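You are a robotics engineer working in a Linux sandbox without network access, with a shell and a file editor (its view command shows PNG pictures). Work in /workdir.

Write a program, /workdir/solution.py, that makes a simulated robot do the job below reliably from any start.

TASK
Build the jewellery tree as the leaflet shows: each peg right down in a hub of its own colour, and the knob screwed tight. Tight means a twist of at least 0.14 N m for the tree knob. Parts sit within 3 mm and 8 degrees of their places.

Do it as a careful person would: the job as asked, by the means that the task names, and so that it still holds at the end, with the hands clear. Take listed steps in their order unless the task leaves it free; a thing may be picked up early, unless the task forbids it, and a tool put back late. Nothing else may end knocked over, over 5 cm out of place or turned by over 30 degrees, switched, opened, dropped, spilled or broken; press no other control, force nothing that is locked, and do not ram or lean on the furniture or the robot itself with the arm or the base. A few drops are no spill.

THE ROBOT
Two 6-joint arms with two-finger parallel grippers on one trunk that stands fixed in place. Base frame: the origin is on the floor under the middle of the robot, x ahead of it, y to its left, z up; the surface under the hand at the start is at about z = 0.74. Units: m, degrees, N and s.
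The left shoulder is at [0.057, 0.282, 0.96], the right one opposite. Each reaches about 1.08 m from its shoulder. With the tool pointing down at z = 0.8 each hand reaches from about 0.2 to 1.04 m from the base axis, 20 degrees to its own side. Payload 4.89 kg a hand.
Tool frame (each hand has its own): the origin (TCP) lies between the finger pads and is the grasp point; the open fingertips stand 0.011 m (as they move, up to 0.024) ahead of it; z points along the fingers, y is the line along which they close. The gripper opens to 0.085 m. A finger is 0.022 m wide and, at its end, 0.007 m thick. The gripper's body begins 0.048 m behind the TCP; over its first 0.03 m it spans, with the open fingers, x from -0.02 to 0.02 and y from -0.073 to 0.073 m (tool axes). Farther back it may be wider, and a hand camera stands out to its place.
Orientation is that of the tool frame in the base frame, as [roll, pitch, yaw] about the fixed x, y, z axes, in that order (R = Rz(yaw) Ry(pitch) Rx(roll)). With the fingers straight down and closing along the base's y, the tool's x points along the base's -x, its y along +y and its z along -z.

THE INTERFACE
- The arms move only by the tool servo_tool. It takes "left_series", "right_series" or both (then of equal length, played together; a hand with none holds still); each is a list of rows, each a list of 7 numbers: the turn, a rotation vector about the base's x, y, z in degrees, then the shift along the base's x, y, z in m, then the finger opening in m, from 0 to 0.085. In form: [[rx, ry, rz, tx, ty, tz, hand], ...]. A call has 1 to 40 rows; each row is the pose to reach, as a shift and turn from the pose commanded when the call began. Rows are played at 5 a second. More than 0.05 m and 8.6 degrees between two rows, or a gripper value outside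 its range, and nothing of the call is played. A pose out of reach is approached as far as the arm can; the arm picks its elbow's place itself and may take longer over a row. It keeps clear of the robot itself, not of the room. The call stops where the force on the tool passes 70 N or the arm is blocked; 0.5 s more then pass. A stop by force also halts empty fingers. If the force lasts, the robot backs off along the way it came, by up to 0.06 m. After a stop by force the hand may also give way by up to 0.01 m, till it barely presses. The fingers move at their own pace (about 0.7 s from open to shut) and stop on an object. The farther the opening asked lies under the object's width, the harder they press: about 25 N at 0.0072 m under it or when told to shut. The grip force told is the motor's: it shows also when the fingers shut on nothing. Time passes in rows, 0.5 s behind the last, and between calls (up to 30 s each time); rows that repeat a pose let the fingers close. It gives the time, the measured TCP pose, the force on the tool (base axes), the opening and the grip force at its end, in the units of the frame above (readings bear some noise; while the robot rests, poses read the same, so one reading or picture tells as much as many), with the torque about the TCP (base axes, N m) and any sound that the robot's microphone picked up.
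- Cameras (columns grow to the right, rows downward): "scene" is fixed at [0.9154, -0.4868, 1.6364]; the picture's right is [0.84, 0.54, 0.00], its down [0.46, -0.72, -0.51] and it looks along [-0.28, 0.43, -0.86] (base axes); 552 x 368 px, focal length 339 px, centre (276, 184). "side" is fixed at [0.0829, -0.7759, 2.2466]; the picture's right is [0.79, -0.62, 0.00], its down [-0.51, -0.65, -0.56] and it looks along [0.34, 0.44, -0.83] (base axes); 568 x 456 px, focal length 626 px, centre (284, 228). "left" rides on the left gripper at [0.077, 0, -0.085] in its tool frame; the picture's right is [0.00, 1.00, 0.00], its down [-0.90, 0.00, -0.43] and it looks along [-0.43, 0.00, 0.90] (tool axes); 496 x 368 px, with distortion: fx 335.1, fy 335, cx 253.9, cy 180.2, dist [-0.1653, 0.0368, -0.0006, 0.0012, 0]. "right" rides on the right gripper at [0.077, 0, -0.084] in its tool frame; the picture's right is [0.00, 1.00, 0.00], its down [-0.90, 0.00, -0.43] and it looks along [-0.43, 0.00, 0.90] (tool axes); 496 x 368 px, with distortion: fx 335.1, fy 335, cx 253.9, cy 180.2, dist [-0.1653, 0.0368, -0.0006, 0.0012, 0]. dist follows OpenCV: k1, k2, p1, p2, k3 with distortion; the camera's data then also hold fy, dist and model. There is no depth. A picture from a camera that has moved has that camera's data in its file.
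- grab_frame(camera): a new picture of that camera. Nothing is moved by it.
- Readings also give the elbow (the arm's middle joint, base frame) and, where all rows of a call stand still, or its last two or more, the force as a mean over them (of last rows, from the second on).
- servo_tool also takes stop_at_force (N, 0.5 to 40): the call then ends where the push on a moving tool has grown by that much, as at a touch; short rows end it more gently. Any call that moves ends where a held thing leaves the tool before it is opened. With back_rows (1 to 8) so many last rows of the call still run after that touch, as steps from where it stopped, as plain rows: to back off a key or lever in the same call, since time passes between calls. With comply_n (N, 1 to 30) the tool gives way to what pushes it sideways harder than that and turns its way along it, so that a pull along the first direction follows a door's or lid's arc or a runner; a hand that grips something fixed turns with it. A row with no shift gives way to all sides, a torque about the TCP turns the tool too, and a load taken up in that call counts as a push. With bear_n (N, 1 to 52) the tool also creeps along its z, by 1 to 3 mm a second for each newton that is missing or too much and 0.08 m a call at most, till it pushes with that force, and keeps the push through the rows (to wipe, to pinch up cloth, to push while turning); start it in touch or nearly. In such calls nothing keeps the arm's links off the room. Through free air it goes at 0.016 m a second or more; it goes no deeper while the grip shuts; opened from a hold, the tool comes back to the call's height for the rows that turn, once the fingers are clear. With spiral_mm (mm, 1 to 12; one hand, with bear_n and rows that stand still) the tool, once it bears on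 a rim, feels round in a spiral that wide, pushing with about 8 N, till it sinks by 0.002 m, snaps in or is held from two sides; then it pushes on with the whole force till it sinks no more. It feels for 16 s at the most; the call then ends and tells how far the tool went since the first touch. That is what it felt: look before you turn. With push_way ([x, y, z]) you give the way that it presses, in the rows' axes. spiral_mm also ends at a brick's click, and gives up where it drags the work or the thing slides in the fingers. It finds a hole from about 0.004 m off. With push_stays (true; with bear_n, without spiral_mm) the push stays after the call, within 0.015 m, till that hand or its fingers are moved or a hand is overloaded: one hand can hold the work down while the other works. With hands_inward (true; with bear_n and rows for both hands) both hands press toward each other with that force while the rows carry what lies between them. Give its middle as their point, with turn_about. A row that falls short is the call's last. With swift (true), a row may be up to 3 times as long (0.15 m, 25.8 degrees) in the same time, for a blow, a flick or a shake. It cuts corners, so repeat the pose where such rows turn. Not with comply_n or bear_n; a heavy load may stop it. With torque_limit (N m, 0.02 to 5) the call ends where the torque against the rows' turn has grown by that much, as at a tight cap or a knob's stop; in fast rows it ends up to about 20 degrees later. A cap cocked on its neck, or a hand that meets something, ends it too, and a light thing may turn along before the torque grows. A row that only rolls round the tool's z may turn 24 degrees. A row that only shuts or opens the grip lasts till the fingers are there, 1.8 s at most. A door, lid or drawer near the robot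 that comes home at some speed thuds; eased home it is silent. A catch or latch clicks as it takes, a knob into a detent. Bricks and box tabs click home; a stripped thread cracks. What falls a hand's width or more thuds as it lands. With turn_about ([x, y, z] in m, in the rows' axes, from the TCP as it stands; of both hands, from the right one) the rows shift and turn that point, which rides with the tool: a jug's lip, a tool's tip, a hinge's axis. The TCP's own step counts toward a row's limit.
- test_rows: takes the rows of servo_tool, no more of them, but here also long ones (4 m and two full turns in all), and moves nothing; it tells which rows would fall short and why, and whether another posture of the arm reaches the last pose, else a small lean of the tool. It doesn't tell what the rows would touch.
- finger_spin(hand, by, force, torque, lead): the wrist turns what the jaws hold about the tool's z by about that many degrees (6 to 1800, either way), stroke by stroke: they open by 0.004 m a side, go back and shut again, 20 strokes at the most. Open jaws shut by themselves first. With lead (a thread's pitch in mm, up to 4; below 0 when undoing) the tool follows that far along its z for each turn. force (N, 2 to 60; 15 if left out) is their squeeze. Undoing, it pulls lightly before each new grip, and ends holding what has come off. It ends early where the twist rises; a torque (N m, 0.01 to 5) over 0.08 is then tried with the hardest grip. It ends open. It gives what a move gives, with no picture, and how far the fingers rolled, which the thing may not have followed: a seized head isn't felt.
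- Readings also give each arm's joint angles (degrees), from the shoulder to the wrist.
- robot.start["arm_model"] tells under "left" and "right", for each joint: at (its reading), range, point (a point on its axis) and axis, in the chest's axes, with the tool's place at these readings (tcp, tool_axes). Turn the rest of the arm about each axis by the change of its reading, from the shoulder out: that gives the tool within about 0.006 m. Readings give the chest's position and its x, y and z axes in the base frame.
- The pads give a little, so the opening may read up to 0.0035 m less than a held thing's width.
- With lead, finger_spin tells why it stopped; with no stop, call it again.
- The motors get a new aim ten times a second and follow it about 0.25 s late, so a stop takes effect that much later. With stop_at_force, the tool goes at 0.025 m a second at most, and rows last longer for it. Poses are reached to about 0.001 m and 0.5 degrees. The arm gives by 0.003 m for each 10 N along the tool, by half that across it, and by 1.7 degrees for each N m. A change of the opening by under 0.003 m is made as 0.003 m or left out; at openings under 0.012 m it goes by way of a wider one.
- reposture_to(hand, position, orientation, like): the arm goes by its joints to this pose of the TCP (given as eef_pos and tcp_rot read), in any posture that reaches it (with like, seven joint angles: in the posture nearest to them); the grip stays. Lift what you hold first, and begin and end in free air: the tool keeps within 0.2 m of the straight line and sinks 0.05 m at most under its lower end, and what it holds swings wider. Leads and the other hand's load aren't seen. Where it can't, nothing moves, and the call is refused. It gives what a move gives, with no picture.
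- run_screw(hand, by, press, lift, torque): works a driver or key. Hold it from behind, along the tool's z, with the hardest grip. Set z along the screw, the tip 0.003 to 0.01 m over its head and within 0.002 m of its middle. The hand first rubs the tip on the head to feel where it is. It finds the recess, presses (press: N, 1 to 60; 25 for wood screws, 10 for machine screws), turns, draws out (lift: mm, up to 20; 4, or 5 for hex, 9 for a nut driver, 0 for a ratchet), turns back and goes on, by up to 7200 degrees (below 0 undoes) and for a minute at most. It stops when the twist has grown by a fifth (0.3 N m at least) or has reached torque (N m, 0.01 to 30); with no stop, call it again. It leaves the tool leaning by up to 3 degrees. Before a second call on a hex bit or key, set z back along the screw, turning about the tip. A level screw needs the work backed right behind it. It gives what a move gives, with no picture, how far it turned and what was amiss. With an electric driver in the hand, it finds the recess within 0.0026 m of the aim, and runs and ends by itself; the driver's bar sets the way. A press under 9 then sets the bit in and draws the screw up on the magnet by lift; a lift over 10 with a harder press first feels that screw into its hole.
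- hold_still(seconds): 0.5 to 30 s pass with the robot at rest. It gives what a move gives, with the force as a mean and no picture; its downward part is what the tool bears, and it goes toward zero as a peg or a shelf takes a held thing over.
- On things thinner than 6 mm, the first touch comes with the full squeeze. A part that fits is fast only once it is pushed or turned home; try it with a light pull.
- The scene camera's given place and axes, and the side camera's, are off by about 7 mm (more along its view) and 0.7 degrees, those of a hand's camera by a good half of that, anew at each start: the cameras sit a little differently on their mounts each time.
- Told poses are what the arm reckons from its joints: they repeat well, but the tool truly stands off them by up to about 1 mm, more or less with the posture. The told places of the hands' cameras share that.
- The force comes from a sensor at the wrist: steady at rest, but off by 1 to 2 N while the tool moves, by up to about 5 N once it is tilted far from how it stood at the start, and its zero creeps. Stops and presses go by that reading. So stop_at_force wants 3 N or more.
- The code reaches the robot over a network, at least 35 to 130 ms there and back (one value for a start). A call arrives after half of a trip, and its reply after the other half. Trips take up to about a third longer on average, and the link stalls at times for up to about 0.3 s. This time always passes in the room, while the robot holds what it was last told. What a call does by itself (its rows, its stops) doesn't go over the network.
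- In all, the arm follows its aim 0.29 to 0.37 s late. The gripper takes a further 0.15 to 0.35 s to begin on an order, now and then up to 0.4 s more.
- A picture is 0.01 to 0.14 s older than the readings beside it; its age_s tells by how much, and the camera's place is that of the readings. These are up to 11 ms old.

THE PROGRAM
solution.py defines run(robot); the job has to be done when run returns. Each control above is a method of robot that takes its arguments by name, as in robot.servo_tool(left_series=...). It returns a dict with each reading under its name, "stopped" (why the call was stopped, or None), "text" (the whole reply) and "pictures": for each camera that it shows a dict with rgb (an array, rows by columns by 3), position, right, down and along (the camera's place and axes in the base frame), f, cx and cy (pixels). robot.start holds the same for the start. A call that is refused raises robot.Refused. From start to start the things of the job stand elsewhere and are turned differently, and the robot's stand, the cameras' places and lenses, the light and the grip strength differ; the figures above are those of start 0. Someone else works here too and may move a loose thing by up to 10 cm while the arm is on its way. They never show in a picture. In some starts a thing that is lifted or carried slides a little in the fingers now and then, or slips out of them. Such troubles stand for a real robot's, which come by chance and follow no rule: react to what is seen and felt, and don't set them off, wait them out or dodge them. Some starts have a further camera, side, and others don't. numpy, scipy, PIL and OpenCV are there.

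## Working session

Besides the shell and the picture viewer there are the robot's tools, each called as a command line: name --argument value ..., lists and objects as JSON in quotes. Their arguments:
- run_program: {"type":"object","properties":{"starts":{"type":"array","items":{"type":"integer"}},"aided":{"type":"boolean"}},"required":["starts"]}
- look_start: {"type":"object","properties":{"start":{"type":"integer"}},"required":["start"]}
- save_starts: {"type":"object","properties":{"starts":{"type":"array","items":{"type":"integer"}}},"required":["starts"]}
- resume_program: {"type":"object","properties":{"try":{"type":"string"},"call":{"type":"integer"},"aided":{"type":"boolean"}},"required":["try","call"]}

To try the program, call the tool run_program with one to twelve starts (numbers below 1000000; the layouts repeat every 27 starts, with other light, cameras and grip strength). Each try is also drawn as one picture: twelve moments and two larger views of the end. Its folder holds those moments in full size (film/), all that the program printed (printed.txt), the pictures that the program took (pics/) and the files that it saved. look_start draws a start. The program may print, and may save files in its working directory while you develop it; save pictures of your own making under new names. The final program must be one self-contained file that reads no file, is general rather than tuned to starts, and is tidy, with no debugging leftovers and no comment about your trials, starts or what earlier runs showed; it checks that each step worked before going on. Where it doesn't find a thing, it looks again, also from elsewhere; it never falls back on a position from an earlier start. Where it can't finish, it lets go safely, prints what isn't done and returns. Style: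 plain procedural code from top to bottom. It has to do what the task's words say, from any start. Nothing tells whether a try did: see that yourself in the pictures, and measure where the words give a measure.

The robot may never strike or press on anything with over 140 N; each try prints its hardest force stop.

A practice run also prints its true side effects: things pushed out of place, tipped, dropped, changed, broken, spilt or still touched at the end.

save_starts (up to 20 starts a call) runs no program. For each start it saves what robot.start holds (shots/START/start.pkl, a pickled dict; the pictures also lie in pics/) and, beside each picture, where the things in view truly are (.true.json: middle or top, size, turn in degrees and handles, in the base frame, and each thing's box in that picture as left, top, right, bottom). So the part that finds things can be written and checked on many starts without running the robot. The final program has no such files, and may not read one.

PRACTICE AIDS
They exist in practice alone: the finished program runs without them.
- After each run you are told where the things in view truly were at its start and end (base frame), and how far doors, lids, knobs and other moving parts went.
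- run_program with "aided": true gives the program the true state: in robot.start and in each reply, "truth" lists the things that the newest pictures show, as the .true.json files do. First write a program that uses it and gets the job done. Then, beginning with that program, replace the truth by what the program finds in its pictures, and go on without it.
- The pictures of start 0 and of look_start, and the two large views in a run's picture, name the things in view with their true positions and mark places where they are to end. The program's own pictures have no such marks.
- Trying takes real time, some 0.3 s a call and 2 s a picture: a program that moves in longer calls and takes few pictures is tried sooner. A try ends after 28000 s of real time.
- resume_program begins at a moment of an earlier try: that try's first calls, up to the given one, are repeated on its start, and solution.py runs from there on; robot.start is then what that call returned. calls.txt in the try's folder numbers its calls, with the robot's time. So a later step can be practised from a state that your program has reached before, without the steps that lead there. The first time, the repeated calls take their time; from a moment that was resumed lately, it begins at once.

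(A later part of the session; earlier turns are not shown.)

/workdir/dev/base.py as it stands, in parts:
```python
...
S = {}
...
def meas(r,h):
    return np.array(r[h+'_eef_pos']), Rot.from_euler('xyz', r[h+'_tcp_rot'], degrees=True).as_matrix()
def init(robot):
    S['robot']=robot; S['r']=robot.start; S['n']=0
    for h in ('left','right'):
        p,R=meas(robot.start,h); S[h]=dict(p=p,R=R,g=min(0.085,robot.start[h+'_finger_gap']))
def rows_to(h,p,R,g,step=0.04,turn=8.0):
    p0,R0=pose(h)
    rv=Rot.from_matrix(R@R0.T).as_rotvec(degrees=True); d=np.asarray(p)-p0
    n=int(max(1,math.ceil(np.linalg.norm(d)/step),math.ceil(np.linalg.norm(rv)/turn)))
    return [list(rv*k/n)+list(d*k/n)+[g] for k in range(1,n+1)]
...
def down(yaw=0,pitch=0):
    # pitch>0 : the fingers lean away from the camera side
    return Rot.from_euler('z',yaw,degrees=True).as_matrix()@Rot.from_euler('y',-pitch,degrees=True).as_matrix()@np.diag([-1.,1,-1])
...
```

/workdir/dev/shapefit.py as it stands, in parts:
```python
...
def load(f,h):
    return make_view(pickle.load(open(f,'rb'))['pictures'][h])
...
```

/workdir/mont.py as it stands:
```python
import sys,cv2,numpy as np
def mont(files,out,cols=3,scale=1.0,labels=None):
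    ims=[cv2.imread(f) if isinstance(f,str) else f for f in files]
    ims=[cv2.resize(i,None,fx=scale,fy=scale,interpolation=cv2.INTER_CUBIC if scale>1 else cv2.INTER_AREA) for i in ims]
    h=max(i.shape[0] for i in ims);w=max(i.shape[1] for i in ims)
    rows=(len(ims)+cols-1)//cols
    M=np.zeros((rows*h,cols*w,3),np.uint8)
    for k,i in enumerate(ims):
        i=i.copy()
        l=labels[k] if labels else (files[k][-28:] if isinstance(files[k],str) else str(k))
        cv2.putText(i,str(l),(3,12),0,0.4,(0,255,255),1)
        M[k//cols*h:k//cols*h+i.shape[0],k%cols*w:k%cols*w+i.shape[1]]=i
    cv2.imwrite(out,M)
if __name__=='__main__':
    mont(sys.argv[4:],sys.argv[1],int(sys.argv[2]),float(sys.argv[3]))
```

```bash
cd /workdir; cut -c1-330 runs/018_start0/printed.txt | head -80; cd runs/018_start0; python3 - <<'EOF'
import sys,cv2; sys.path.insert(0,'/workdir')
from mont import mont
fs='b20.962 b30.962 b40.962 b60.962 b20.892 b30.892 b40.892 b60.892 k0 k1 k2 k3'.split()
mont([cv2.imread(f+'.png')[::-1,::-1] for f in fs],'/workdir/tmp/a.png',4,1,fs)
EOF
```

```text
pink grip [0.8485, -0.3407, 0.7777] F [-0.21, -1.7, -0.09] M [0.22, -0.07, 0.15] g 0.0378 25.0 [] 
seat 0.8928190296114371 [ 0.000864 -0.000478  0.      ]
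done [0.6662, -0.0333, 1.0705] F [0.4, -1.5, -0.5] M [0.19, -0.07, 0.14] g 0.0601 0.0 [([0.712, 0.017, 0.874], 3.0, 0)] 
sp grip [0.588, -0.1553, 0.7755] F [-0.52, 0.0, -0.57] M [0.04, -0.16, 0.03] g 0.0207 24.5 [] 
seat 0.926604816049064 [-0.000104 -0.000198  0.      ]
done [0.6443, 0.0049, 1.0701] F [-1.1, -0.3, -1.2] M [0.08, -0.31, 0.03] g 0.041 0.0 [([0.712, 0.017, 0.874], 3.0, 0)] 
yel grip [0.7197, -0.4359, 0.7779] F [0.08, -0.05, -0.44] M [0.05, -0.13, 0.04] g 0.0378 24.8 [] 
seat 0.9625190296114372 [-0.000158 -0.000432  0.      ]
done [0.6439, 0.0139, 1.0695] F [0.0, -0.5, -1.2] M [0.07, -0.2, 0.05] g 0.0601 0.1 [([0.712, 0.017, 0.874], 3.0, 0)] 
at [0.6158, -0.2572, 0.7761] F [-0.1, -1.97, 0.89] M [0.14, -0.06, -0.13] g 0.03 0.1 [([0.712, 0.017, 0.874], 3.0, 0)] 
grip [0.6158, -0.2573, 0.7762] F [-0.2, -1.97, 0.87] M [0.14, -0.05, -0.13] g 0.0097 24.5 [([0.712, 0.017, 0.874], 3.0, 0)] 
up [0.6158, -0.2572, 1.0764] F [-0.5, -2.1, 0.3] M [0.17, -0.02, -0.17] g 0.0097 24.7 [([0.712, 0.017, 0.874], 3.0, 0)] 
[ 0.64630942 -0.05470231  1.06374853] [[-6.73891621e-01 -7.38455341e-01  2.35328140e-02]
 [-7.38005494e-01  6.74302388e-01  2.57717197e-02]
 [-3.48994967e-02 -9.64736781e-17 -9.99390827e-01]]
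before [0.6759, -0.0225, 1.0271] F [-0.32, -0.89, -0.43] M [0.18, -0.06, 0.02] g 0.0097 24.3 [([0.712, 0.017, 0.874], 3.0, 0)] 
[0.64690735 0.03696904 1.09398689]
in 0.000 [0.  0.4 0.4] [-0.2  0.  -0. ] [([0.712, 0.017, 0.874], 3.0, 0)]
in 0.002 [-0.6  0.7  1.7] [-0.2 -0.4 -1.6] [([0.712, 0.017, 0.874], 3.0, 0)]
in 0.004 [-0.7  0.6  3.7] [ 0.5 -0.3 -2.6] [([0.712, 0.017, 0.874], 3.0, 0)]
in 0.006 [-0.8  0.3  6.1] [ 0.8 -0.2 -3.6] [([0.712, 0.017, 0.874], 3.0, 0)]
in 0.008 [0.  0.2 7.8] [ 1.2 -0.4 -5. ] [([0.712, 0.017, 0.874], 3.0, 0)]
in 0.010 [ 0.8 -0.   8.9] [ 1.6 -0.4 -6.5] [([0.713, 0.018, 0.874], 3.0, 0)]
in 0.012 [ 1.8 -0.1 10.2] [ 1.8 -0.4 -8. ] [([0.713, 0.018, 0.875], 3.0, 1)]
in 0.014 [ 2.1 -0.1 11.3] [ 2.  -0.6 -9.6] [([0.713, 0.018, 0.875], 3.0, 1)]
in 0.016 [ 2.9  0.7 13. ] [  2.7  -0.9 -11.1] [([0.714, 0.019, 0.875], 3.0, 1)]
in 0.018 [ 3.2  0.6 12.7] [  2.3  -1.  -13.1] [([0.714, 0.018, 0.875], 3.0, 1)]
in 0.020 [ 3.4  0.  13.4] [  3.2  -0.7 -14.7] [([0.714, 0.019, 0.875], 3.0, 1)]
in 0.022 [ 3.2  0.8 13.3] [  3.2  -0.8 -16.7] [([0.715, 0.019, 0.875], 3.0, 1)]
in 0.024 [ 3.2  0.8 13.2] [  3.2  -0.9 -18.3] [([0.715, 0.019, 0.875], 3.0, 1)]
in 0.026 [ 2.8 -0.1 12.7] [  2.9  -1.  -20.6] [([0.715, 0.019, 0.875], 3.0, 1)]
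in 0.028 [ 3.7  0.8 14.5] [  3.5  -1.2 -21.6] [([0.715, 0.019, 0.875], 3.0, 1)]
in 0.030 [ 5.6  0.5 17.5] [  4.5  -1.4 -22.4] [([0.716, 0.02, 0.876], 3.0, 2)]
in 0.032 [ 6.5  0.2 18.5] [  4.7  -0.8 -23.5] [([0.716, 0.02, 0.876], 3.0, 2)]
in 0.034 [ 6.6  0.5 20.2] [  5.1  -1.3 -25.1] [([0.716, 0.02, 0.876], 3.0, 2)]
back [0.6903, -0.0083, 1.0115] F [-4.59, -4.98, 5.23] M [0.02, 0.05, 0.05] g 0.0097 25.0 [([0.714, 0.018, 0.875], 3.0, 1)] 
open [0.6901, -0.0093, 1.0115] F [-0.74, -1.11, -0.5] M [0.15, -0.04, 0.03] g 0.0296 0.2 [([0.713, 0.017, 0.874], 3.0, 0)] 
at [0.6058, -0.2987, 0.7759] F [0.12, -2.33, 0.97] M [0.18, -0.03, -0.16] g 0.0296 0.1 [([0.713, 0.017, 0.874], 3.0, 0)] 
grip [0.6058, -0.2987, 0.7759] F [0.16, -2.33, 1.08] M [0.19, -0.03, -0.17] g 0.0097 24.6 [([0.713, 0.017, 0.874], 3.0, 0)] 
up [0.6058, -0.2988, 1.076] F [0.3, -1.9, 0.2] M [0.15, 0.06, -0.15] g 0.0097 24.5 [([0.713, 0.017, 0.874], 3.0, 0)] 
[ 0.72329916 -0.08063206  0.99251434] [[-0.23898838 -0.91769783 -0.31735664]
 [-0.97093371  0.2302613   0.0653258 ]
 [ 0.01312561  0.32374437 -0.94605354]]
before [0.7215, -0.0377, 0.9558] F [-0.4, -0.63, 0.01] M [0.1, -0.08, -0.02] g 0.0097 24.6 [([0.713, 0.017, 0.874], 3.0, 0)] 
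[0.66727388 0.02959646 1.02398689]
in 0.000 [-1.2  0.2  0.3] [-0.9  0.5  0.7] [([0.713, 0.017, 0.874], 3.0, 0)]
in 0.002 [-0.5  0.6  4.2] [-0.   0.4 -0.2] [([0.713, 0.017, 0.874], 3.0, 0)]
in 0.004 [-0.4  1.1  8.9] [ 0.  -0.  -0.4] [([0.713, 0.017, 0.874], 3.0, 0)]
in 0.006 [ 0.1  0.9 12.3] [ 0.1  0.1 -0.6] [([0.713, 0.017, 0.874], 3.0, 0)]
in 0.008 [ 0.1  2.3 16.1] [ 0.5 -0.4 -0.6] [([0.713, 0.018, 0.874], 3.0, 0)]
in 0.010 [ 1.3  2.  19.1] [ 1.2 -0.1 -1.6] [([0.713, 0.019, 0.875], 3.0, 1)]
in 0.012 [ 1.  -0.3  8.6] [ 0.9  0.1 -9.1] [([0.713, 0.018, 0.874], 3.0, 0)]
in 0.014 [ 1.4  0.5 10.6] [ 1.  -0.2 -9.5] [([0.713, 0.018, 0.874], 3.0, 0)]
in 0.016 [ 1.1  0.7 13.9] [  0.8  -0.3 -10.1] [([0.713, 0.018, 0.874], 3.0, 0)]
in 0.018 [ 1.  -1.  14.9] [  1.   -0.6 -12. ] [([0.713, 0.018, 0.874], 3.0, 0)]
in 0.020 [ 2.1 -1.6 17.2] [  1.3  -0.4 -13.1] [([0.713, 0.018, 0.874], 3.0, 0)]
in 0.022 [ 3.2 -2.  18.9] [  2.1  -0.4 -14.1] [([0.712, 0.019, 0.875], 3.0, 0)]
in 0.024 [ 4.7 -1.3 20.5] [  2.8  -0.6 -15.2] [([0.712, 0.02, 0.875], 3.0, 1)]
in 0.026 [ 6.  -1.8 22.6] [  3.5  -0.4 -16. ] [([0.712, 0.021, 0.875], 3.0, 1)]
in 0.028 [ 5.7 -1.7 22.3] [  3.8  -1.1 -18.2] [([0.712, 0.022, 0.876], 3.0, 1)]
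in 0.030 [ 7.3 -1.7 25.5] [  3.9  -1.  -18.8] [([0.712, 0.022, 0.876], 3.0, 1)]
in 0.032 [ 9.1 -2.6 26.8] [  4.4  -1.1 -20.1] [([0.712, 0.023, 0.876], 4.0, 2)]
in 0.034 [ 9.7 -3.  28.5] [  5.1  -1.2 -21.4] [([0.713, 0.024, 0.876], 5.0, 2)]
back [0.7216, -0.0178, 0.9431] F [4.18, -6.87, 12.73] M [0.73, 0.48, -0.07] g 0.0097 24.1 [([0.712, 0.023, 0.875], 4.0, 1)] 
open [0.7224, -0.0194, 0.9424] F [0.99, -4.6, 0.13] M [0.23, 0.05, 0.0] g 0.0293 0.0 [([0.708, 0.022, 0.876], 0.0, 2)] 
knob grip [0.8426, 0.0741, 0.8187] F [-0.86, -0.56, -0.95] M [0.1, -0.16, 0.02] g 0.0 16.3 [] ['hardest press of base, trunk or arm so far: 76 N', 'stops so far: 1']
touch [0.7116, 0.0169, 1.0319] F [-0.3, -0.9, 0.1] M [0.1, 0.0, 0.04] g 0.0 15.7 [([0.71, 0.017, 0.874], 0.0, 0)] ['hardest press of base, trunk or arm so far: 76 N', 'stops so far: 1', "stopped in row 10 (right hand): the force on the tool changed by as much as was asked; the commanded pose now lies on the row's line, as far al
spin [0.7116, 0.017, 1.0319] F [-0.05, -0.73, -0.46] M [0.13, -0.02, 0.04] g 0.0 15.7 [([0.71, 0.017, 0.874], 0.0, 0)] ['hardest press of base, trunk or arm so far: 76 N', 'stops so far: 1', 'fingers rolled: 0.0', 'strokes: 0', 'stopped: the jaws are shut, and hold nothing']
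{'stopped': 'the jaws are shut, and hold nothing', 'time_s': 438.8, 'hardest press of base, trunk or arm so far': '76 N', 'stops so far': 1, 'fingers rolled': 0.0, 'strokes': 0, 'pictures': {}}
spin [0.7116, 0.017, 1.0319] F [-0.01, -0.72, -0.46] M [0.1, 0.02, 0.04] g 0.0 16.2 [([0.71, 0.017, 0.874], 0.0, 0)] ['hardest press of base, trunk or arm so far: 76 N', 'stops so far: 1', 'fingers rolled: 0.0', 'strokes: 0', 'stopped: the jaws are shut, and hold nothing']
{'stopped': 'the jaws are shut, and hold nothing', 'time_s': 441.1, 'hardest press of base, trunk or arm so far': '76 N', 'stops so far': 1, 'fingers rolled': 0.0, 'strokes': 0, 'pictures': {}}
spin [0.7116, 0.017, 1.0319] F [0.0, -0.69, -0.46] M [0.1, 0.01, 0.04] g 0.0 16.2 [([0.71, 0.017, 0.874], 0.0, 0)] ['hardest press of base, trunk or arm so far: 76 N', 'stops so far: 1', 'fingers rolled: 0.0', 'strokes: 0', 'stopped: the jaws are shut, and hold nothing']
{'stopped': 'the jaws are shut, and hold nothing', 'time_s': 443.3, 'hardest press of base, trunk or arm so far': '76 N', 'stops so far': 1, 'fingers rolled': 0.0, 'strokes': 0, 'pictures': {}}
spin [0.7116, 0.017, 1.0319] F [-0.02, -0.75, -0.45] M [0.09, 0.0, 0.04] g 0.0 15.7 [([0.71, 0.017, 0.874], 0.0, 0)] ['hardest press of base, trunk or arm so far: 76 N', 'stops so far: 1', 'fingers rolled: 0.0', 'strokes: 0', 'stopped: the jaws are shut, and hold nothing']
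{'stopped': 'the jaws are shut, and hold nothing', 'time_s': 445.5, 'hardest press of base, trunk or arm so far': '76 N', 'stops so far': 1, 'fingers rolled': 0.0, 'strokes': 0, 'pictures': {}}
spin [0.7116, 0.017, 1.0319] F [0.0, -0.79, -0.42] M [0.14, -0.04, 0.04] g 0.0 15.7 [([0.71, 0.017, 0.874], 0.0, 0)] ['hardest press of base, trunk or arm so far: 76 N', 'stops so far: 1', 'fingers rolled: 0.0', 'strokes: 0', 'stopped: the jaws are shut, and hold nothing']
{'stopped': 'the jaws are shut, and hold nothing', 'time_s': 447.8, 'hardest press of base, trunk or arm so far': '76 N', 'stops so far': 1, 'fingers rolled': 0.0, 'strokes': 0, 'pictures': {}}
```

View /workdir/tmp/a.png

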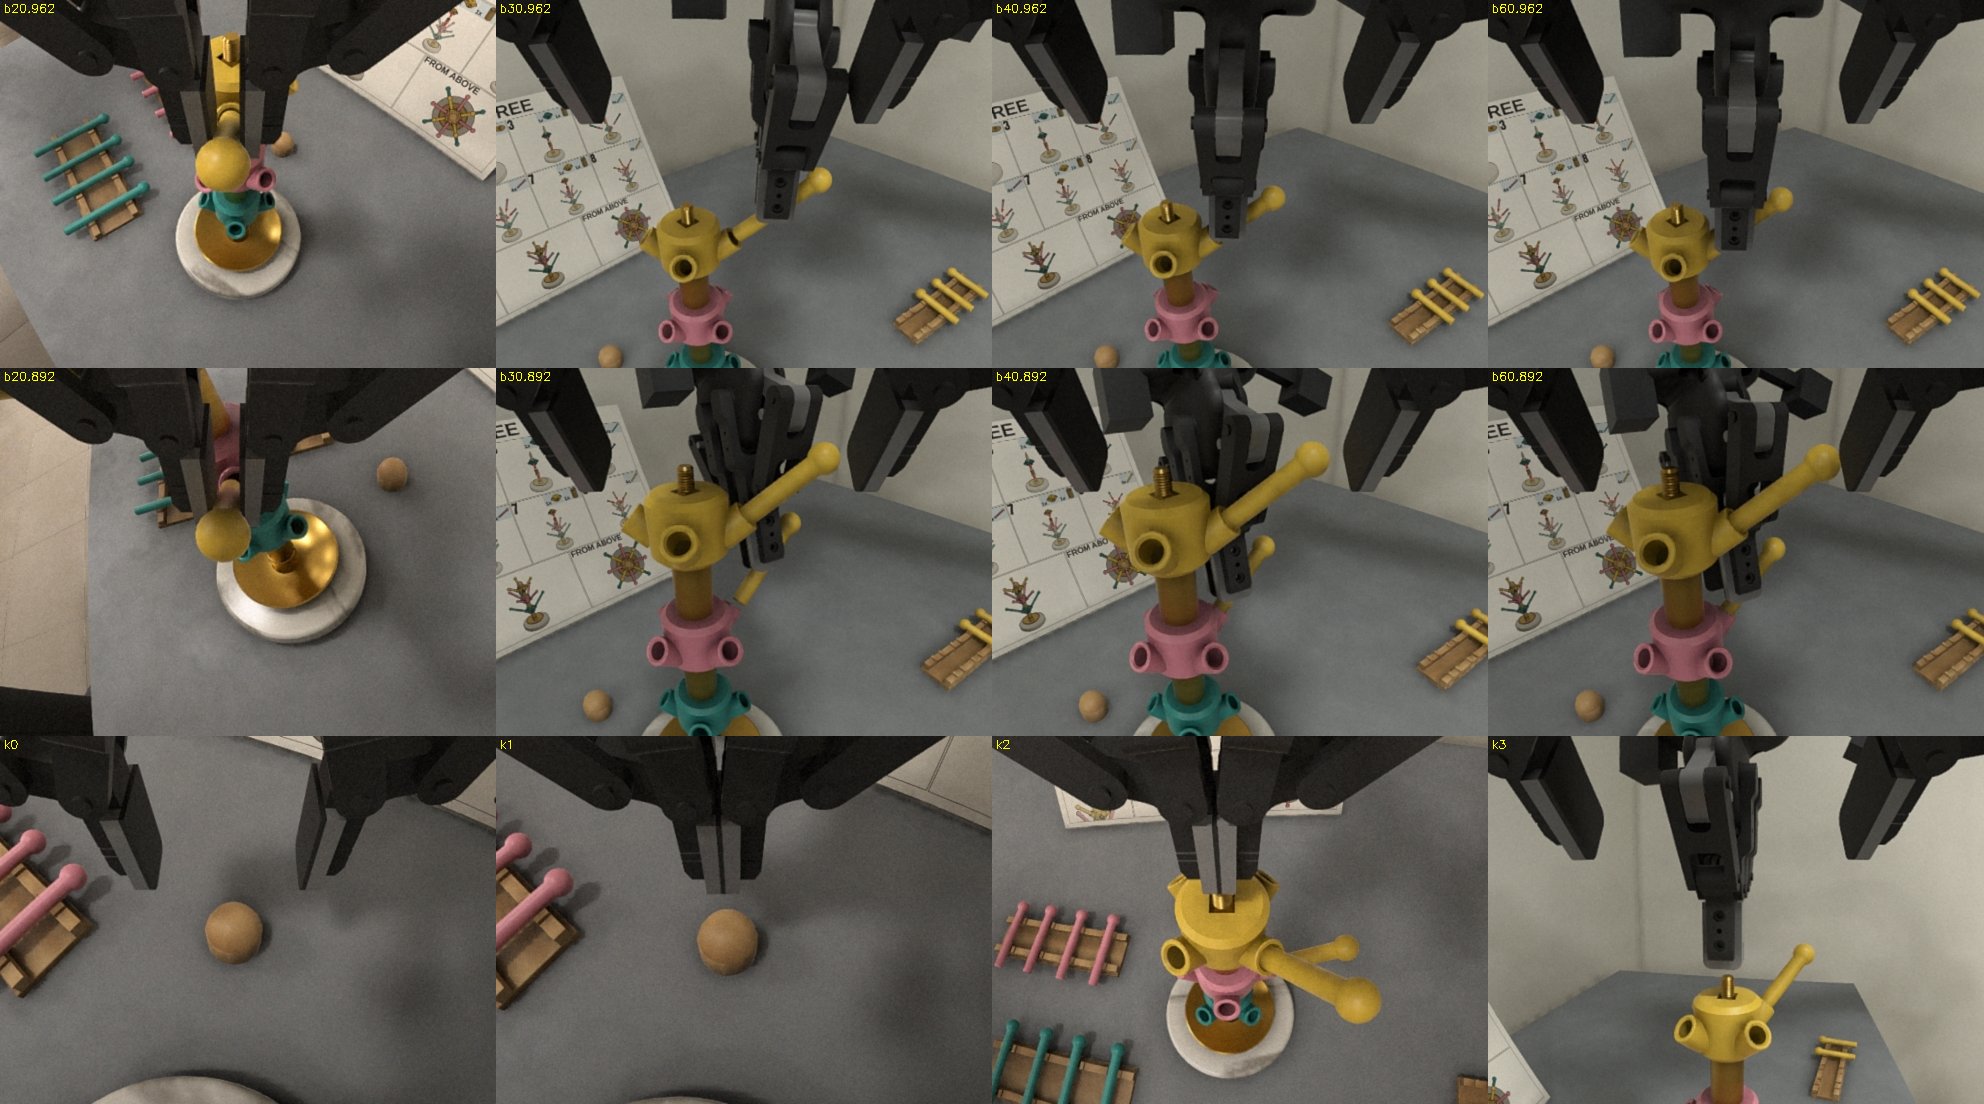

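```bash
cd /workdir/runs/018_start0; ls film; sed -n '240,270p' calls.txt; python3 - <<'EOF'
import pickle
r=pickle.load(open('k0.pkl','rb')); print(r['text'][:600]); print(r['pictures']['right']['position'])
r=pickle.load(open('k1.pkl','rb')); print(r['text'][:600]); print(r['pictures']['right']['position'])
EOF
```

```text
00_172s.png
01_193s.png
02_204s.png
03_228s.png
04_255s.png
05_269s.png
06_299s.png
07_316s.png
08_352s.png
09_391s.png
10_413s.png
11_448s.png
240 410.5 s servo_tool
241 413.2 s servo_tool
242 415.0 s servo_tool
243 416.0 s servo_tool
244 418.5 s servo_tool
245 418.5 s grab_frame
246 421.3 s servo_tool
247 423.9 s servo_tool
248 424.0 s grab_frame
249 424.9 s servo_tool
250 426.0 s servo_tool
251 427.9 s servo_tool
252 429.2 s servo_tool
253 429.2 s grab_frame
254 432.4 s servo_tool
255 433.9 s servo_tool
256 433.9 s grab_frame
257 436.6 s servo_tool
258 436.6 s grab_frame
259 438.8 s finger_spin
260 438.9 s grab_frame
261 441.1 s finger_spin
262 441.1 s grab_frame
263 443.3 s finger_spin
264 443.4 s grab_frame
265 445.5 s finger_spin
266 445.6 s grab_frame
267 447.8 s finger_spin
268 447.8 s grab_frame
taken
[0.7698 0.0339 0.9106]
taken
[0.774  0.0358 0.9016]
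```

View /workdir/runs/018_start0/film.png

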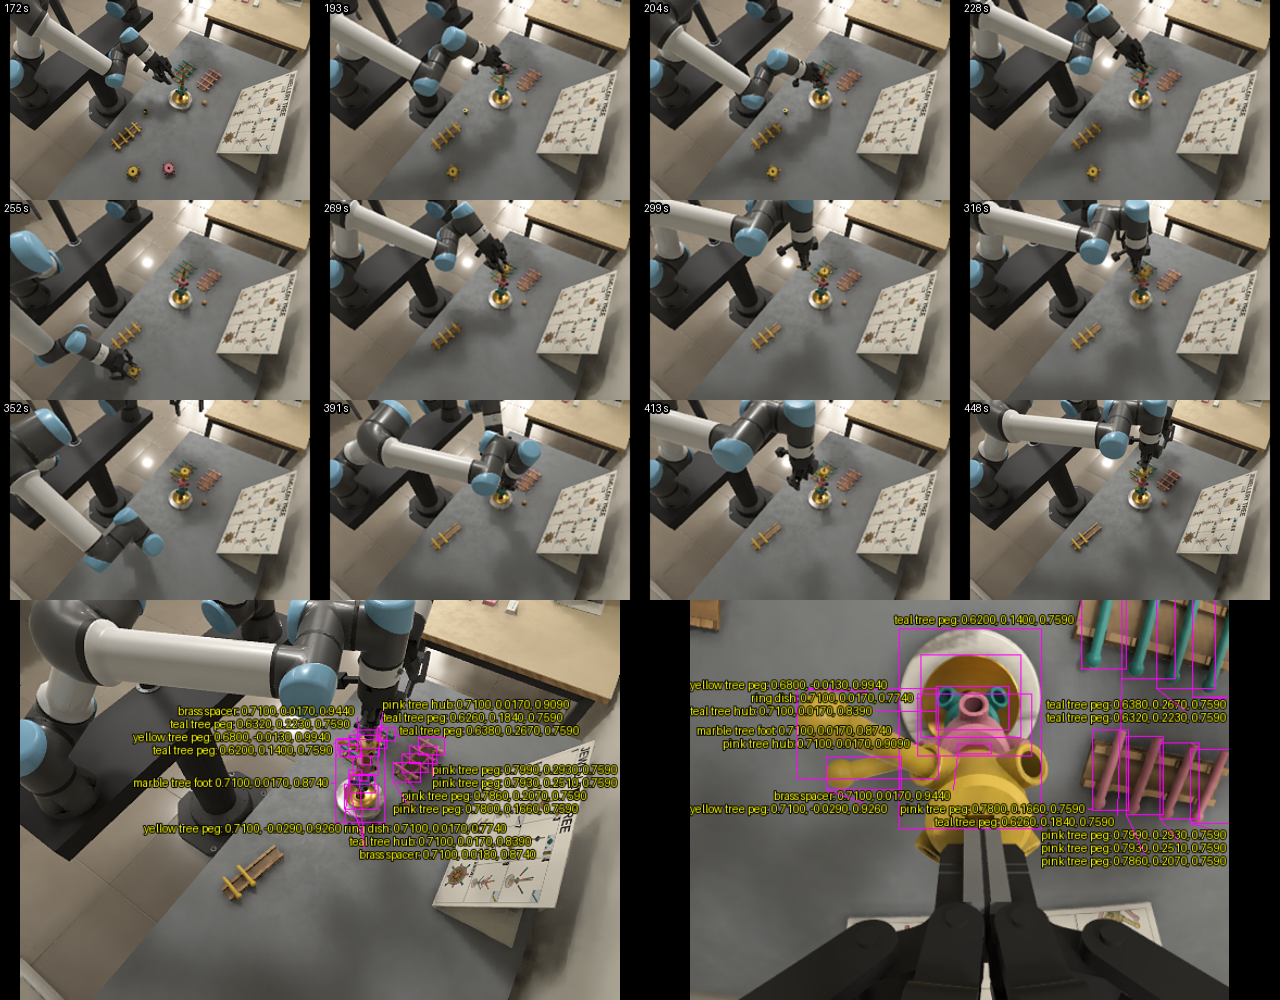

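```bash
cd /workdir; python3 - <<'EOF'
import pickle,cv2,numpy as np
from mont import mont
for s in (0,7,13):
    d=pickle.load(open(f'shots/{s}/start.pkl','rb'))
    print(s,d['chest position'],d['chest axes'],d['right_joint angles'],d['right_eef_pos'])
    if s<8: print(d['arm_model'])
print([k for k in d])
mont([f'shots/{s}/pics/000_scene.png' for s in range(27)],'tmp/a.png',5,0.72,[str(s) for s in range(27)])
EOF
```

```text
0 [0.0, 0.0001, 0.96] [[1.0, -0.0002, 0.0], [0.0002, 1.0, 0.0], [0.0, 0.0, 1.0]] [-2.2, 10.9, 0.0, 85.1, 96.0, 90.0, -2.1] [0.6351, -0.3078, 1.0945]
{'left': {'at': [1.45, 9.61, 0.0, 91.57, 101.16, 90.02, 1.34], 'range': [[-170.0, 170.0], [-95.0, 112.0], [0.0, 0.0], [2.0, 164.0], [-66.0, 273.0], [-170.0, 170.0], [-175.0, 175.0]], 'point': [[0.06, 0.42, 0.0], [0.0565, 0.282, 0.0], [0.0565, 0.282, 0.0], [0.1307, 0.4112, 0.419], [0.5152, 0.4015, 0.343], [0.512, 0.2745, 0.343], [0.6119, 0.272, 0.243]], 'axis': [[0.0, 0.0, -1.0], [0.0253, 0.9997, 0.0], [0.0, 0.0, 0.0], [0.0253, 0.9997, 0.0], [-0.0253, -0.9997, 0.0], [0.9997, -0.0253, -0.0004], [0.0004, -0.0003, 1.0]], 'slides': [False, False, False, False, False, False, False], 'tcp': [0.6118, 0.2721, 0.1009], 'tool_axes': [[-1.0, 0.002, 0.0004], [0.002, 1.0, 0.0003], [-0.0004, 0.0003, -1.0]]}, 'right': {'at': [-2.15, 10.91, 0.0, 85.06, 95.97, 90.03, -2.13], 'range': [[-170.0, 170.0], [-95.0, 112.0], [0.0, 0.0], [2.0, 164.0], [-66.0, 273.0], [-170.0, 170.0], [-175.0, 175.0]], 'point': [[0.06, -0.42, 0.0], [0.0652, -0.2821, 0.0], [0.0652, -0.2821, 0.0], [0.1407, -0.416, 0.4173], [0.5303, -0.4307, 0.3765], [0.5351, -0.3038, 0.3765], [0.635, -0.3076, 0.2765]], 'axis': [[0.0, 0.0, 1.0], [0.0376, 0.9993, 0.0], [0.0, 0.0, 0.0], [0.0376, 0.9993, 0.0], [-0.0376, -0.9993, 0.0], [-0.9993, 0.0376, 0.0001], [-0.0001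, -0.0005, -1.0]], 'slides': [False, False, False, False, False, False, False], 'tcp': [0.635, -0.3077, 0.1345], 'tool_axes': [[-1.0, 0.0005, 0.0001], [0.0005, 1.0, -0.0005], [-0.0001, -0.0005, -1.0]]}}
7 [0.0, 0.0002, 0.9601] [[1.0, -0.0002, 0.0], [0.0002, 1.0, 0.0], [0.0, 0.0, 1.0]] [19.7, 11.3, 0.0, 88.4, 99.7, 90.0, 19.8] [0.5514, -0.1014, 1.0692]
{'left': {'at': [-16.82, 6.03, 0.0, 96.54, 102.53, 90.0, -16.79], 'range': [[-170.0, 170.0], [-95.0, 112.0], [0.0, 0.0], [2.0, 164.0], [-66.0, 273.0], [-170.0, 170.0], [-175.0, 175.0]], 'point': [[0.06, 0.42, 0.0], [0.0999, 0.2879, 0.0], [0.0999, 0.2879, 0.0], [0.1047, 0.4262, 0.4227], [0.471, 0.537, 0.3374], [0.5077, 0.4154, 0.3374], [0.6034, 0.4443, 0.2373]], 'axis': [[0.0, 0.0, -1.0], [-0.2894, 0.9572, 0.0], [0.0, 0.0, 0.0], [-0.2894, 0.9572, 0.0], [0.2894, -0.9572, 0.0], [0.9572, 0.2894, -0.0006], [0.0006, 0.0001, 1.0]], 'slides': [False, False, False, False, False, False, False], 'tcp': [0.6033, 0.4443, 0.0953], 'tool_axes': [[-1.0, -0.0005, 0.0006], [-0.0005, 1.0, -0.0001], [-0.0006, -0.0001, -1.0]]}, 'right': {'at': [19.75, 11.31, 0.0, 88.36, 99.71, 89.99, 19.82], 'range': [[-170.0, 170.0], [-95.0, 112.0], [0.0, 0.0], [2.0, 164.0], [-66.0, 273.0], [-170.0, 170.0], [-175.0, 175.0]], 'point': [[0.06, -0.42, 0.0], [0.0134, -0.2901, 0.0], [0.0134, -0.2901, 0.0], [0.1361, -0.3853, 0.4167], [0.4998, -0.2547, 0.3509], [0.4569, -0.1351, 0.3509], [0.5511, -0.1013, 0.251]], 'axis': [[0.0, 0.0, 1.0], [-0.3379, 0.9412, 0.0], [0.0, 0.0, 0.0], [-0.3379, 0.9412, 0.0], [0.3379, -0.9412, 0.0], [-0.9412, -0.3379, -0.0008], [0.0007, 0.0005, -1.0]], 'slides': [False, False, False, False, False, False, False], 'tcp': [0.5511, -0.1012, 0.1089], 'tool_axes': [[-1.0, 0.0012, -0.0007], [0.0012, 1.0, 0.0005], [0.0007, 0.0005, -1.0]]}}
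13 [0.0, 0.0001, 0.96] [[1.0, -0.0002, 0.0], [0.0002, 1.0, 0.0], [0.0, 0.0, 1.0]] [-3.6, 15.4, 0.0, 89.2, 104.6, 90.1, -3.5] [0.6594, -0.3241, 1.0292]
['stopped', 'text', 'time_s', 'left_eef_pos', 'left_tcp_rot', 'left_ft_force', 'left_wrist_torque', 'left_finger_gap', 'left_grasp_force', 'left_joint angles', 'left_elbow', 'right_eef_pos', 'right_tcp_rot', 'right_ft_force', 'right_wrist_torque', 'right_finger_gap', 'right_grasp_force', 'right_joint angles', 'right_elbow', 'chest position', 'chest axes', 'pictures', 'arm_model']
```

View /workdir/tmp/a.png

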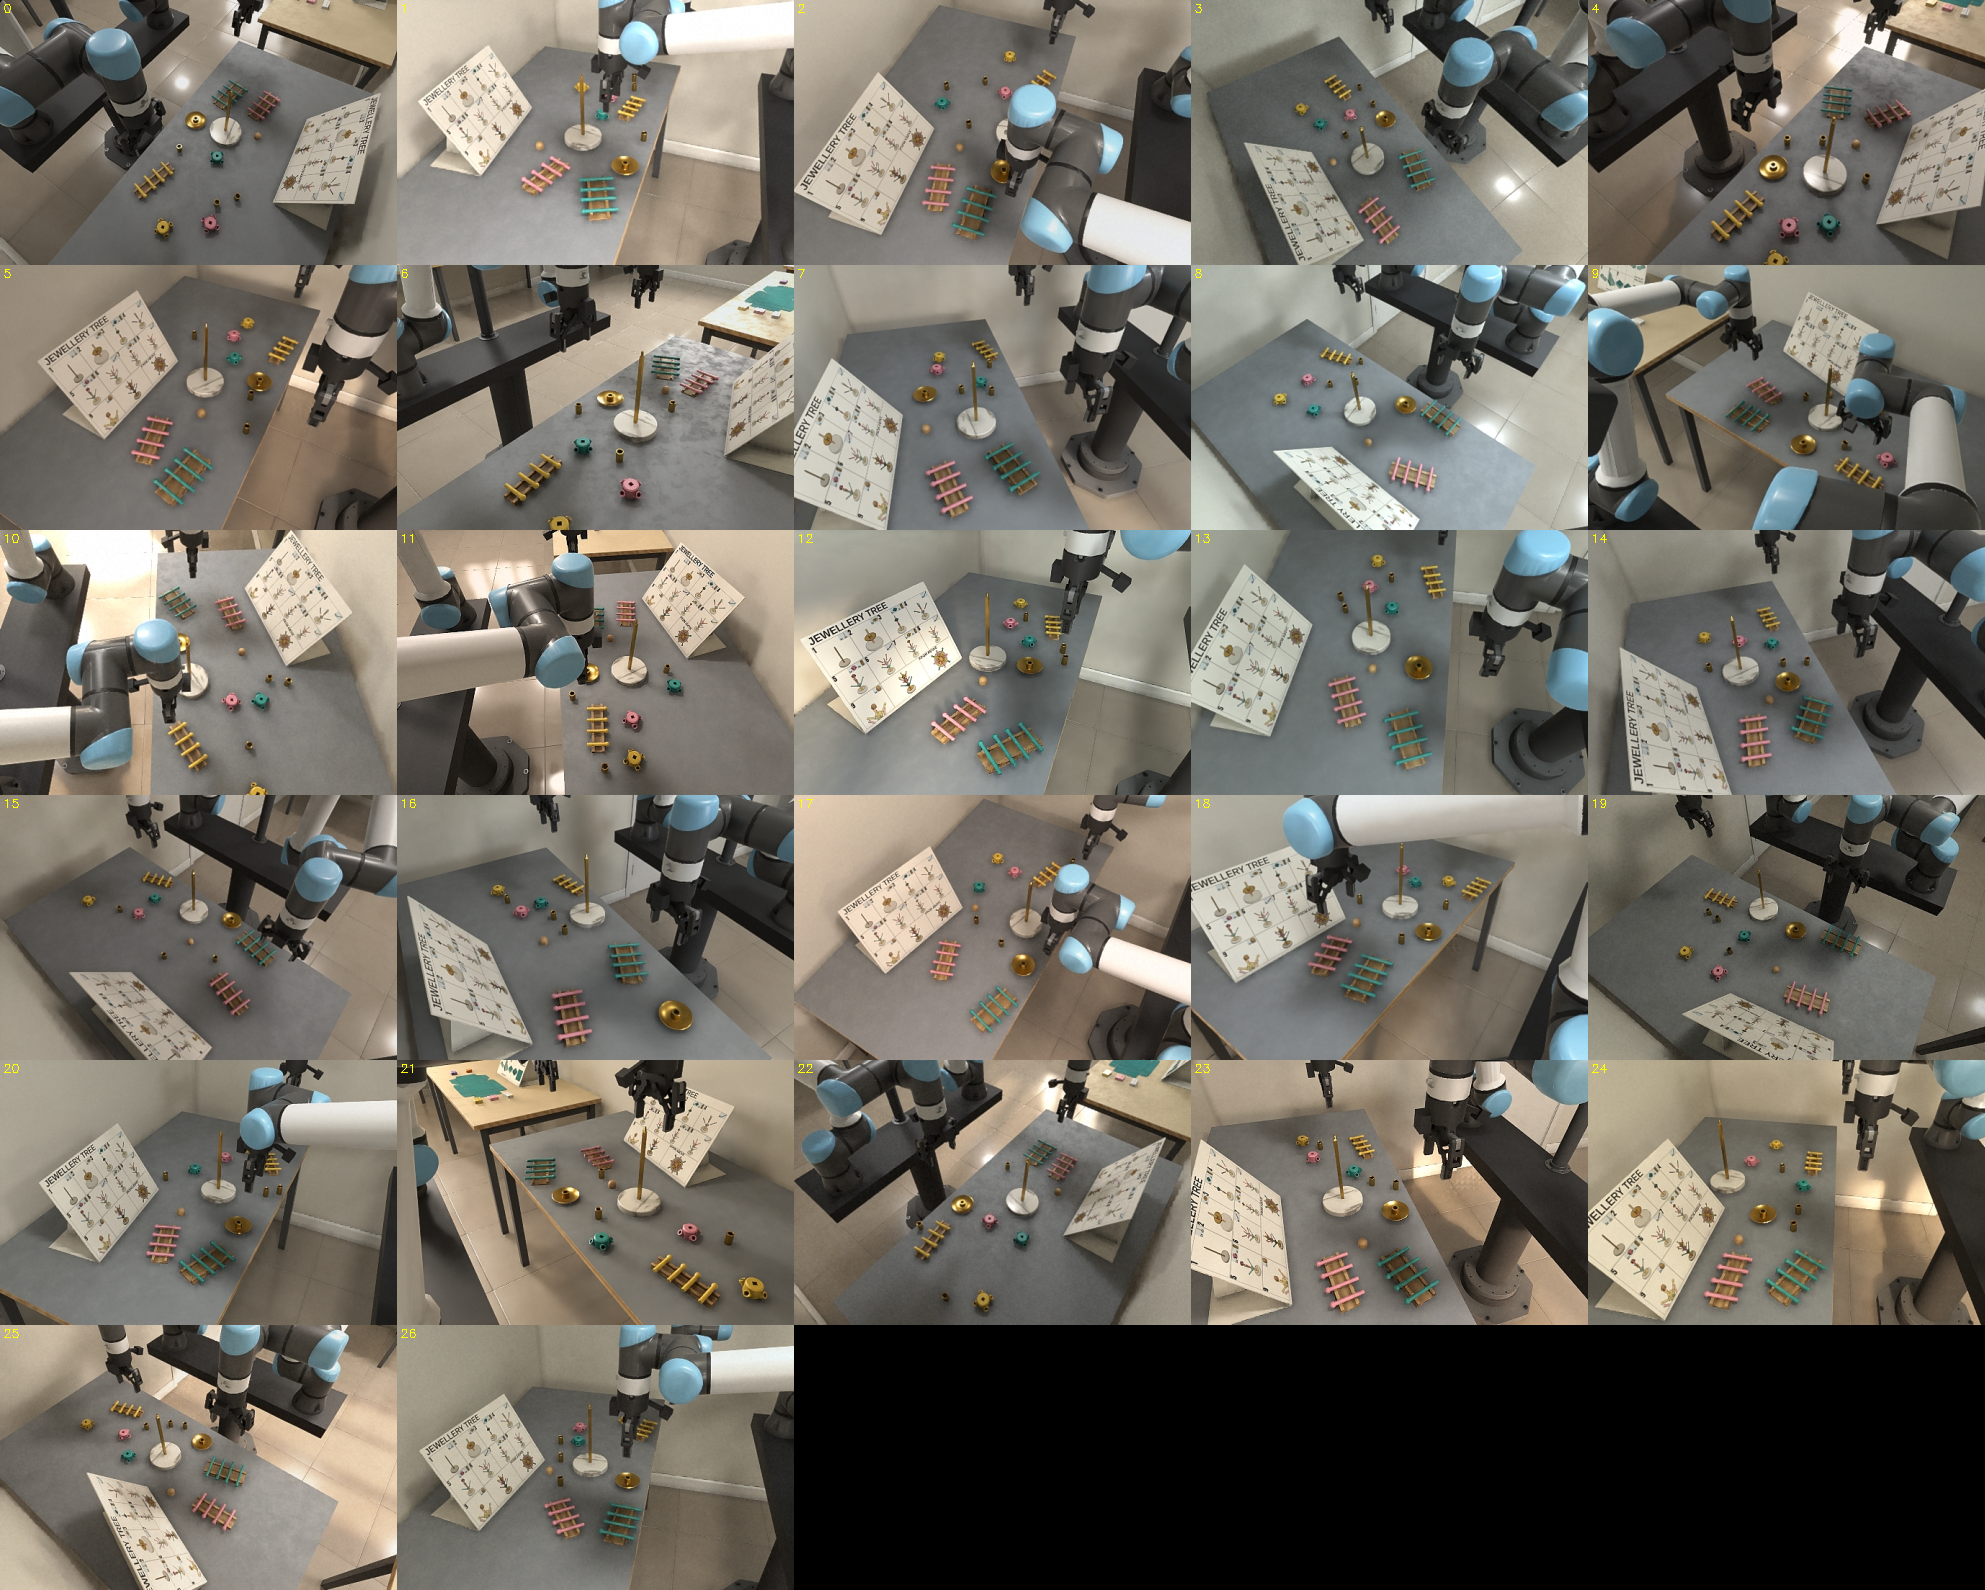

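```bash
cd /workdir; cat > dev/e12.py <<'EOF'
def both(poses):
    rows={h:rows_to(h,*poses[h],0.085) for h in poses}
    n=max(len(r) for r in rows.values())+1
    S['r']=S['robot'].servo_tool(**{h+'_series':[[float(x) for x in q] for q in rows[h]+[rows[h][-1]]*(n-len(rows[h]))] for h in rows})
    for h in poses: S[h].update(p=np.array(poses[h][0],float),R=poses[h][1])
    if S['r']['stopped']: print('STOP',S['r']['stopped'])
def cam_at(x,y,yaw,pitch,z=1.08):
    R=down(yaw,pitch); o=R@[0.077,0,-0.085]
    return np.array([x-o[0],y-o[1],z]),R
def run(robot):
    init(robot); out=[]
    def shot(h):
        r=robot.grab_frame(camera=h); out.append(dict(hand=h,pic=r['pictures'][h],truth=r.get('truth'),tool=meas(S['r'],h),joints=S['r'][h+'_joint angles']))
    both({h:([*S[h]['p'][:2],1.11],S[h]['R']) for h in ('left','right')})
    for L,R in (((0.52,0.36,0,-15),(0.52,-0.13,0,-15)),((0.76,0.36,0,-15),(0.76,-0.13,0,-15)),((0.80,0.14,70,-15),(0.80,-0.32,-70,-15)),((0.56,0.18,-70,-15),(0.56,-0.44,70,-15))):
        both({'left':cam_at(*L),'right':cam_at(*R)}); shot('left'); shot('right')
        for h in ('left','right'): print(h,np.round(1000*(meas(S['r'],h)[0]-S[h]['p']),1),end=' ')
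    both({'left':([0.6,0.3,1.1],down(0))})
    both({'left':([0.9,0.15,1.08],down(-10,10))}); shot('left')
    pickle.dump(out,open('survey.pkl','wb'))
EOF
cat dev/base.py dev/e12.py > solution.py
```

```text
(no output)
```

run_program --starts '[1,2,3]' --aided true

```text
start 1: the program ran to its end; ended at 21 s after 16 calls; force stops 0; side effects: none; picture: runs/019_start1/film.png
truly, at the start (base frame, m): marble tree foot middle [0.781, 0.088, 0.874], turned -105.0 degrees; ring dish middle [0.594, 0.19, 0.752], turned -90.0 degrees; brass spacer middle [0.568, 0.023, 0.758], turned 102.0 degrees; teal tree peg middle [0.611, 0.408, 0.759], turned -66.0 degrees; teal tree peg middle [0.628, 0.367, 0.759], turned -66.0 degrees; teal tree peg middle [0.644, 0.331, 0.759], turned -66.0 degrees; teal tree peg middle [0.662, 0.291, 0.759], turned -66.0 degrees; teal tree hub middle [0.757, -0.067, 0.757], turned -166.0 degrees; brass spacer middle [0.689, -0.316, 0.758], turned -151.0 degrees; pink tree peg middle [0.844, 0.377, 0.759], turned -109.0 degrees; pink tree peg middle [0.83, 0.337, 0.759], turned -109.0 degrees; pink tree peg middle [0.816, 0.295, 0.759], turned -109.0 degrees; pink tree peg middle [0.801, 0.256, 0.759], turned -109.0 degrees; pink tree hub middle [0.764, -0.2, 0.757], turned 36.0 degrees; brass spacer middle [0.711, -0.402, 0.758], turned 157.0 degrees; yellow tree peg middle [0.669, -0.098, 0.759], turned -99.0 degrees
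truly, at the end (base frame, m): marble tree foot middle [0.781, 0.088, 0.874], turned -105.0 degrees; ring dish middle [0.594, 0.19, 0.752], turned -90.0 degrees; brass spacer middle [0.568, 0.023, 0.758], turned 102.0 degrees; teal tree peg middle [0.611, 0.408, 0.759], turned -66.0 degrees; teal tree peg middle [0.628, 0.367, 0.759], turned -66.0 degrees; teal tree peg middle [0.644, 0.331, 0.759], turned -66.0 degrees; teal tree peg middle [0.662, 0.291, 0.759], turned -66.0 degrees; teal tree hub middle [0.757, -0.067, 0.757], turned -166.0 degrees; brass spacer middle [0.689, -0.316, 0.758], turned -151.0 degrees; pink tree peg middle [0.844, 0.377, 0.759], turned -109.0 degrees; pink tree peg middle [0.83, 0.337, 0.759], turned -109.0 degrees; pink tree peg middle [0.816, 0.295, 0.759], turned -109.0 degrees; pink tree peg middle [0.801, 0.256, 0.759], turned -109.0 degrees; pink tree hub middle [0.764, -0.2, 0.757], turned 36.0 degrees; brass spacer middle [0.711, -0.402, 0.758], turned 157.0 degrees; yellow tree peg middle [0.669, -0.098, 0.759], turned -99.0 degrees
left [-0.6  0.2 -0.1] right [ 0.3 -0.1 -0.4] left [-0.5 -0.4  0.5] right [-34.6  -0.5   0.1] left [-0.6  0.1  0.2] right [-34.2   0.   -0.5] left [-0.6  0.1  0.2] right [-35.   -0.5  -0.5]

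start 2: the program ran to its end; ended at 19 s after 16 calls; force stops 0; side effects: none; picture: runs/019_start2/film.png
truly, at the start (base frame, m): marble tree foot middle [0.598, -0.073, 0.874], turned -84.0 degrees; ring dish middle [0.583, 0.092, 0.752], turned -13.0 degrees; brass spacer middle [0.936, -0.197, 0.758], turned 170.0 degrees; teal tree peg middle [0.624, 0.324, 0.759], turned -87.0 degrees; teal tree peg middle [0.626, 0.28, 0.759], turned -87.0 degrees; teal tree peg middle [0.628, 0.24, 0.759], turned -87.0 degrees; teal tree peg middle [0.63, 0.196, 0.759], turned -87.0 degrees; teal tree hub middle [0.913, -0.107, 0.757], turned -105.0 degrees; brass spacer middle [0.773, -0.047, 0.758], turned -64.0 degrees; pink tree peg middle [0.756, 0.282, 0.759], turned -76.0 degrees; pink tree peg middle [0.767, 0.241, 0.759], turned -76.0 degrees; pink tree peg middle [0.778, 0.198, 0.759], turned -76.0 degrees; pink tree peg middle [0.788, 0.158, 0.759], turned -76.0 degrees; pink tree hub middle [0.691, -0.248, 0.757], turned -171.0 degrees; brass spacer middle [0.791, -0.28, 0.758], turned -135.0 degrees; yellow tree peg middle [0.588, -0.296, 0.759], turned -112.0 degrees
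truly, at the end (base frame, m): marble tree foot middle [0.598, -0.073, 0.874], turned -84.0 degrees; ring dish middle [0.583, 0.092, 0.752], turned -13.0 degrees; brass spacer middle [0.936, -0.197, 0.758], turned 170.0 degrees; teal tree peg middle [0.624, 0.324, 0.759], turned -87.0 degrees; teal tree peg middle [0.626, 0.28, 0.759], turned -87.0 degrees; teal tree peg middle [0.628, 0.24, 0.759], turned -87.0 degrees; teal tree peg middle [0.63, 0.196, 0.759], turned -87.0 degrees; teal tree hub middle [0.913, -0.107, 0.757], turned -105.0 degrees; brass spacer middle [0.773, -0.047, 0.758], turned -64.0 degrees; pink tree peg middle [0.756, 0.282, 0.759], turned -76.0 degrees; pink tree peg middle [0.767, 0.241, 0.759], turned -76.0 degrees; pink tree peg middle [0.778, 0.198, 0.759], turned -76.0 degrees; pink tree peg middle [0.788, 0.158, 0.759], turned -76.0 degrees; pink tree hub middle [0.691, -0.248, 0.757], turned -171.0 degrees; brass spacer middle [0.791, -0.28, 0.758], turned -135.0 degrees; yellow tree peg middle [0.588, -0.296, 0.759], turned -112.0 degrees
left [0.1 0.5 0. ] right [-0.2  0.9 -0.5] left [ 0.1 -0.2 -1. ] right [-34.5  -0.6  -0.9] left [-0.3 -0.5 -0.2] right [-35.1  -0.8  -0.6] left [-0.   0.3 -0.3] right [-35.   -0.7  -0.5]

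start 3: the program ran to its end; ended at 18 s after 16 calls; force stops 0; side effects: none; picture: runs/019_start3/film.png
truly, at the start (base frame, m): marble tree foot middle [0.795, 0.08, 0.874], turned -88.0 degrees; ring dish middle [0.624, -0.041, 0.752], turned 34.0 degrees; brass spacer middle [0.63, -0.263, 0.758], turned -86.0 degrees; teal tree peg middle [0.67, 0.291, 0.759], turned -105.0 degrees; teal tree peg middle [0.659, 0.248, 0.759], turned -105.0 degrees; teal tree peg middle [0.648, 0.21, 0.759], turned -105.0 degrees; teal tree peg middle [0.637, 0.167, 0.759], turned -105.0 degrees; teal tree hub middle [0.885, -0.181, 0.757], turned -152.0 degrees; brass spacer middle [0.818, -0.066, 0.758], turned -24.0 degrees; pink tree peg middle [0.884, 0.374, 0.759], turned -86.0 degrees; pink tree peg middle [0.887, 0.332, 0.759], turned -86.0 degrees; pink tree peg middle [0.89, 0.288, 0.759], turned -86.0 degrees; pink tree peg middle [0.893, 0.246, 0.759], turned -86.0 degrees; pink tree hub middle [0.748, -0.149, 0.757], turned -70.0 degrees; brass spacer middle [0.629, -0.14, 0.758], turned -6.0 degrees; yellow tree peg middle [0.711, -0.27, 0.759], turned -84.0 degrees
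truly, at the end (base frame, m): marble tree foot middle [0.795, 0.08, 0.874], turned -88.0 degrees; ring dish middle [0.624, -0.041, 0.752], turned 34.0 degrees; brass spacer middle [0.63, -0.263, 0.758], turned -86.0 degrees; teal tree peg middle [0.67, 0.291, 0.759], turned -105.0 degrees; teal tree peg middle [0.659, 0.248, 0.759], turned -105.0 degrees; teal tree peg middle [0.648, 0.21, 0.759], turned -105.0 degrees; teal tree peg middle [0.637, 0.167, 0.759], turned -105.0 degrees; teal tree hub middle [0.885, -0.181, 0.757], turned -152.0 degrees; brass spacer middle [0.818, -0.066, 0.758], turned -24.0 degrees; pink tree peg middle [0.884, 0.374, 0.759], turned -86.0 degrees; pink tree peg middle [0.887, 0.332, 0.759], turned -86.0 degrees; pink tree peg middle [0.89, 0.288, 0.759], turned -86.0 degrees; pink tree peg middle [0.893, 0.246, 0.759], turned -86.0 degrees; pink tree hub middle [0.748, -0.149, 0.757], turned -70.0 degrees; brass spacer middle [0.629, -0.14, 0.758], turned -6.0 degrees; yellow tree peg middle [0.711, -0.27, 0.759], turned -84.0 degrees
left [0.1 0.4 0.2] right [ 0.3  0.1 -0.7] left [0.6 0.1 0. ] right [-34.3  -0.3  -0.3] left [-0.2 -0.1  0.3] right [-34.6  -0.7  -0.9] left [-0.3  0.1  0.3] right [-35.1  -0.2  -0.3]
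```

```bash
cd /workdir; ls runs | tail -3; python3 - <<'EOF'
import pickle,glob,cv2
from mont import mont
ims=[]
for d in sorted(glob.glob('runs/0*_start[12]/survey.pkl')):
    ims+=[v['pic']['rgb'][::-1,::-1,::-1] for v in pickle.load(open(d,'rb'))]+[0*v for v in [cv2.imread('start0/pics/000_left.png')]]
mont(ims,'tmp/a.png',5,0.8)
EOF
```

```text
019_start1
019_start2
019_start3
```

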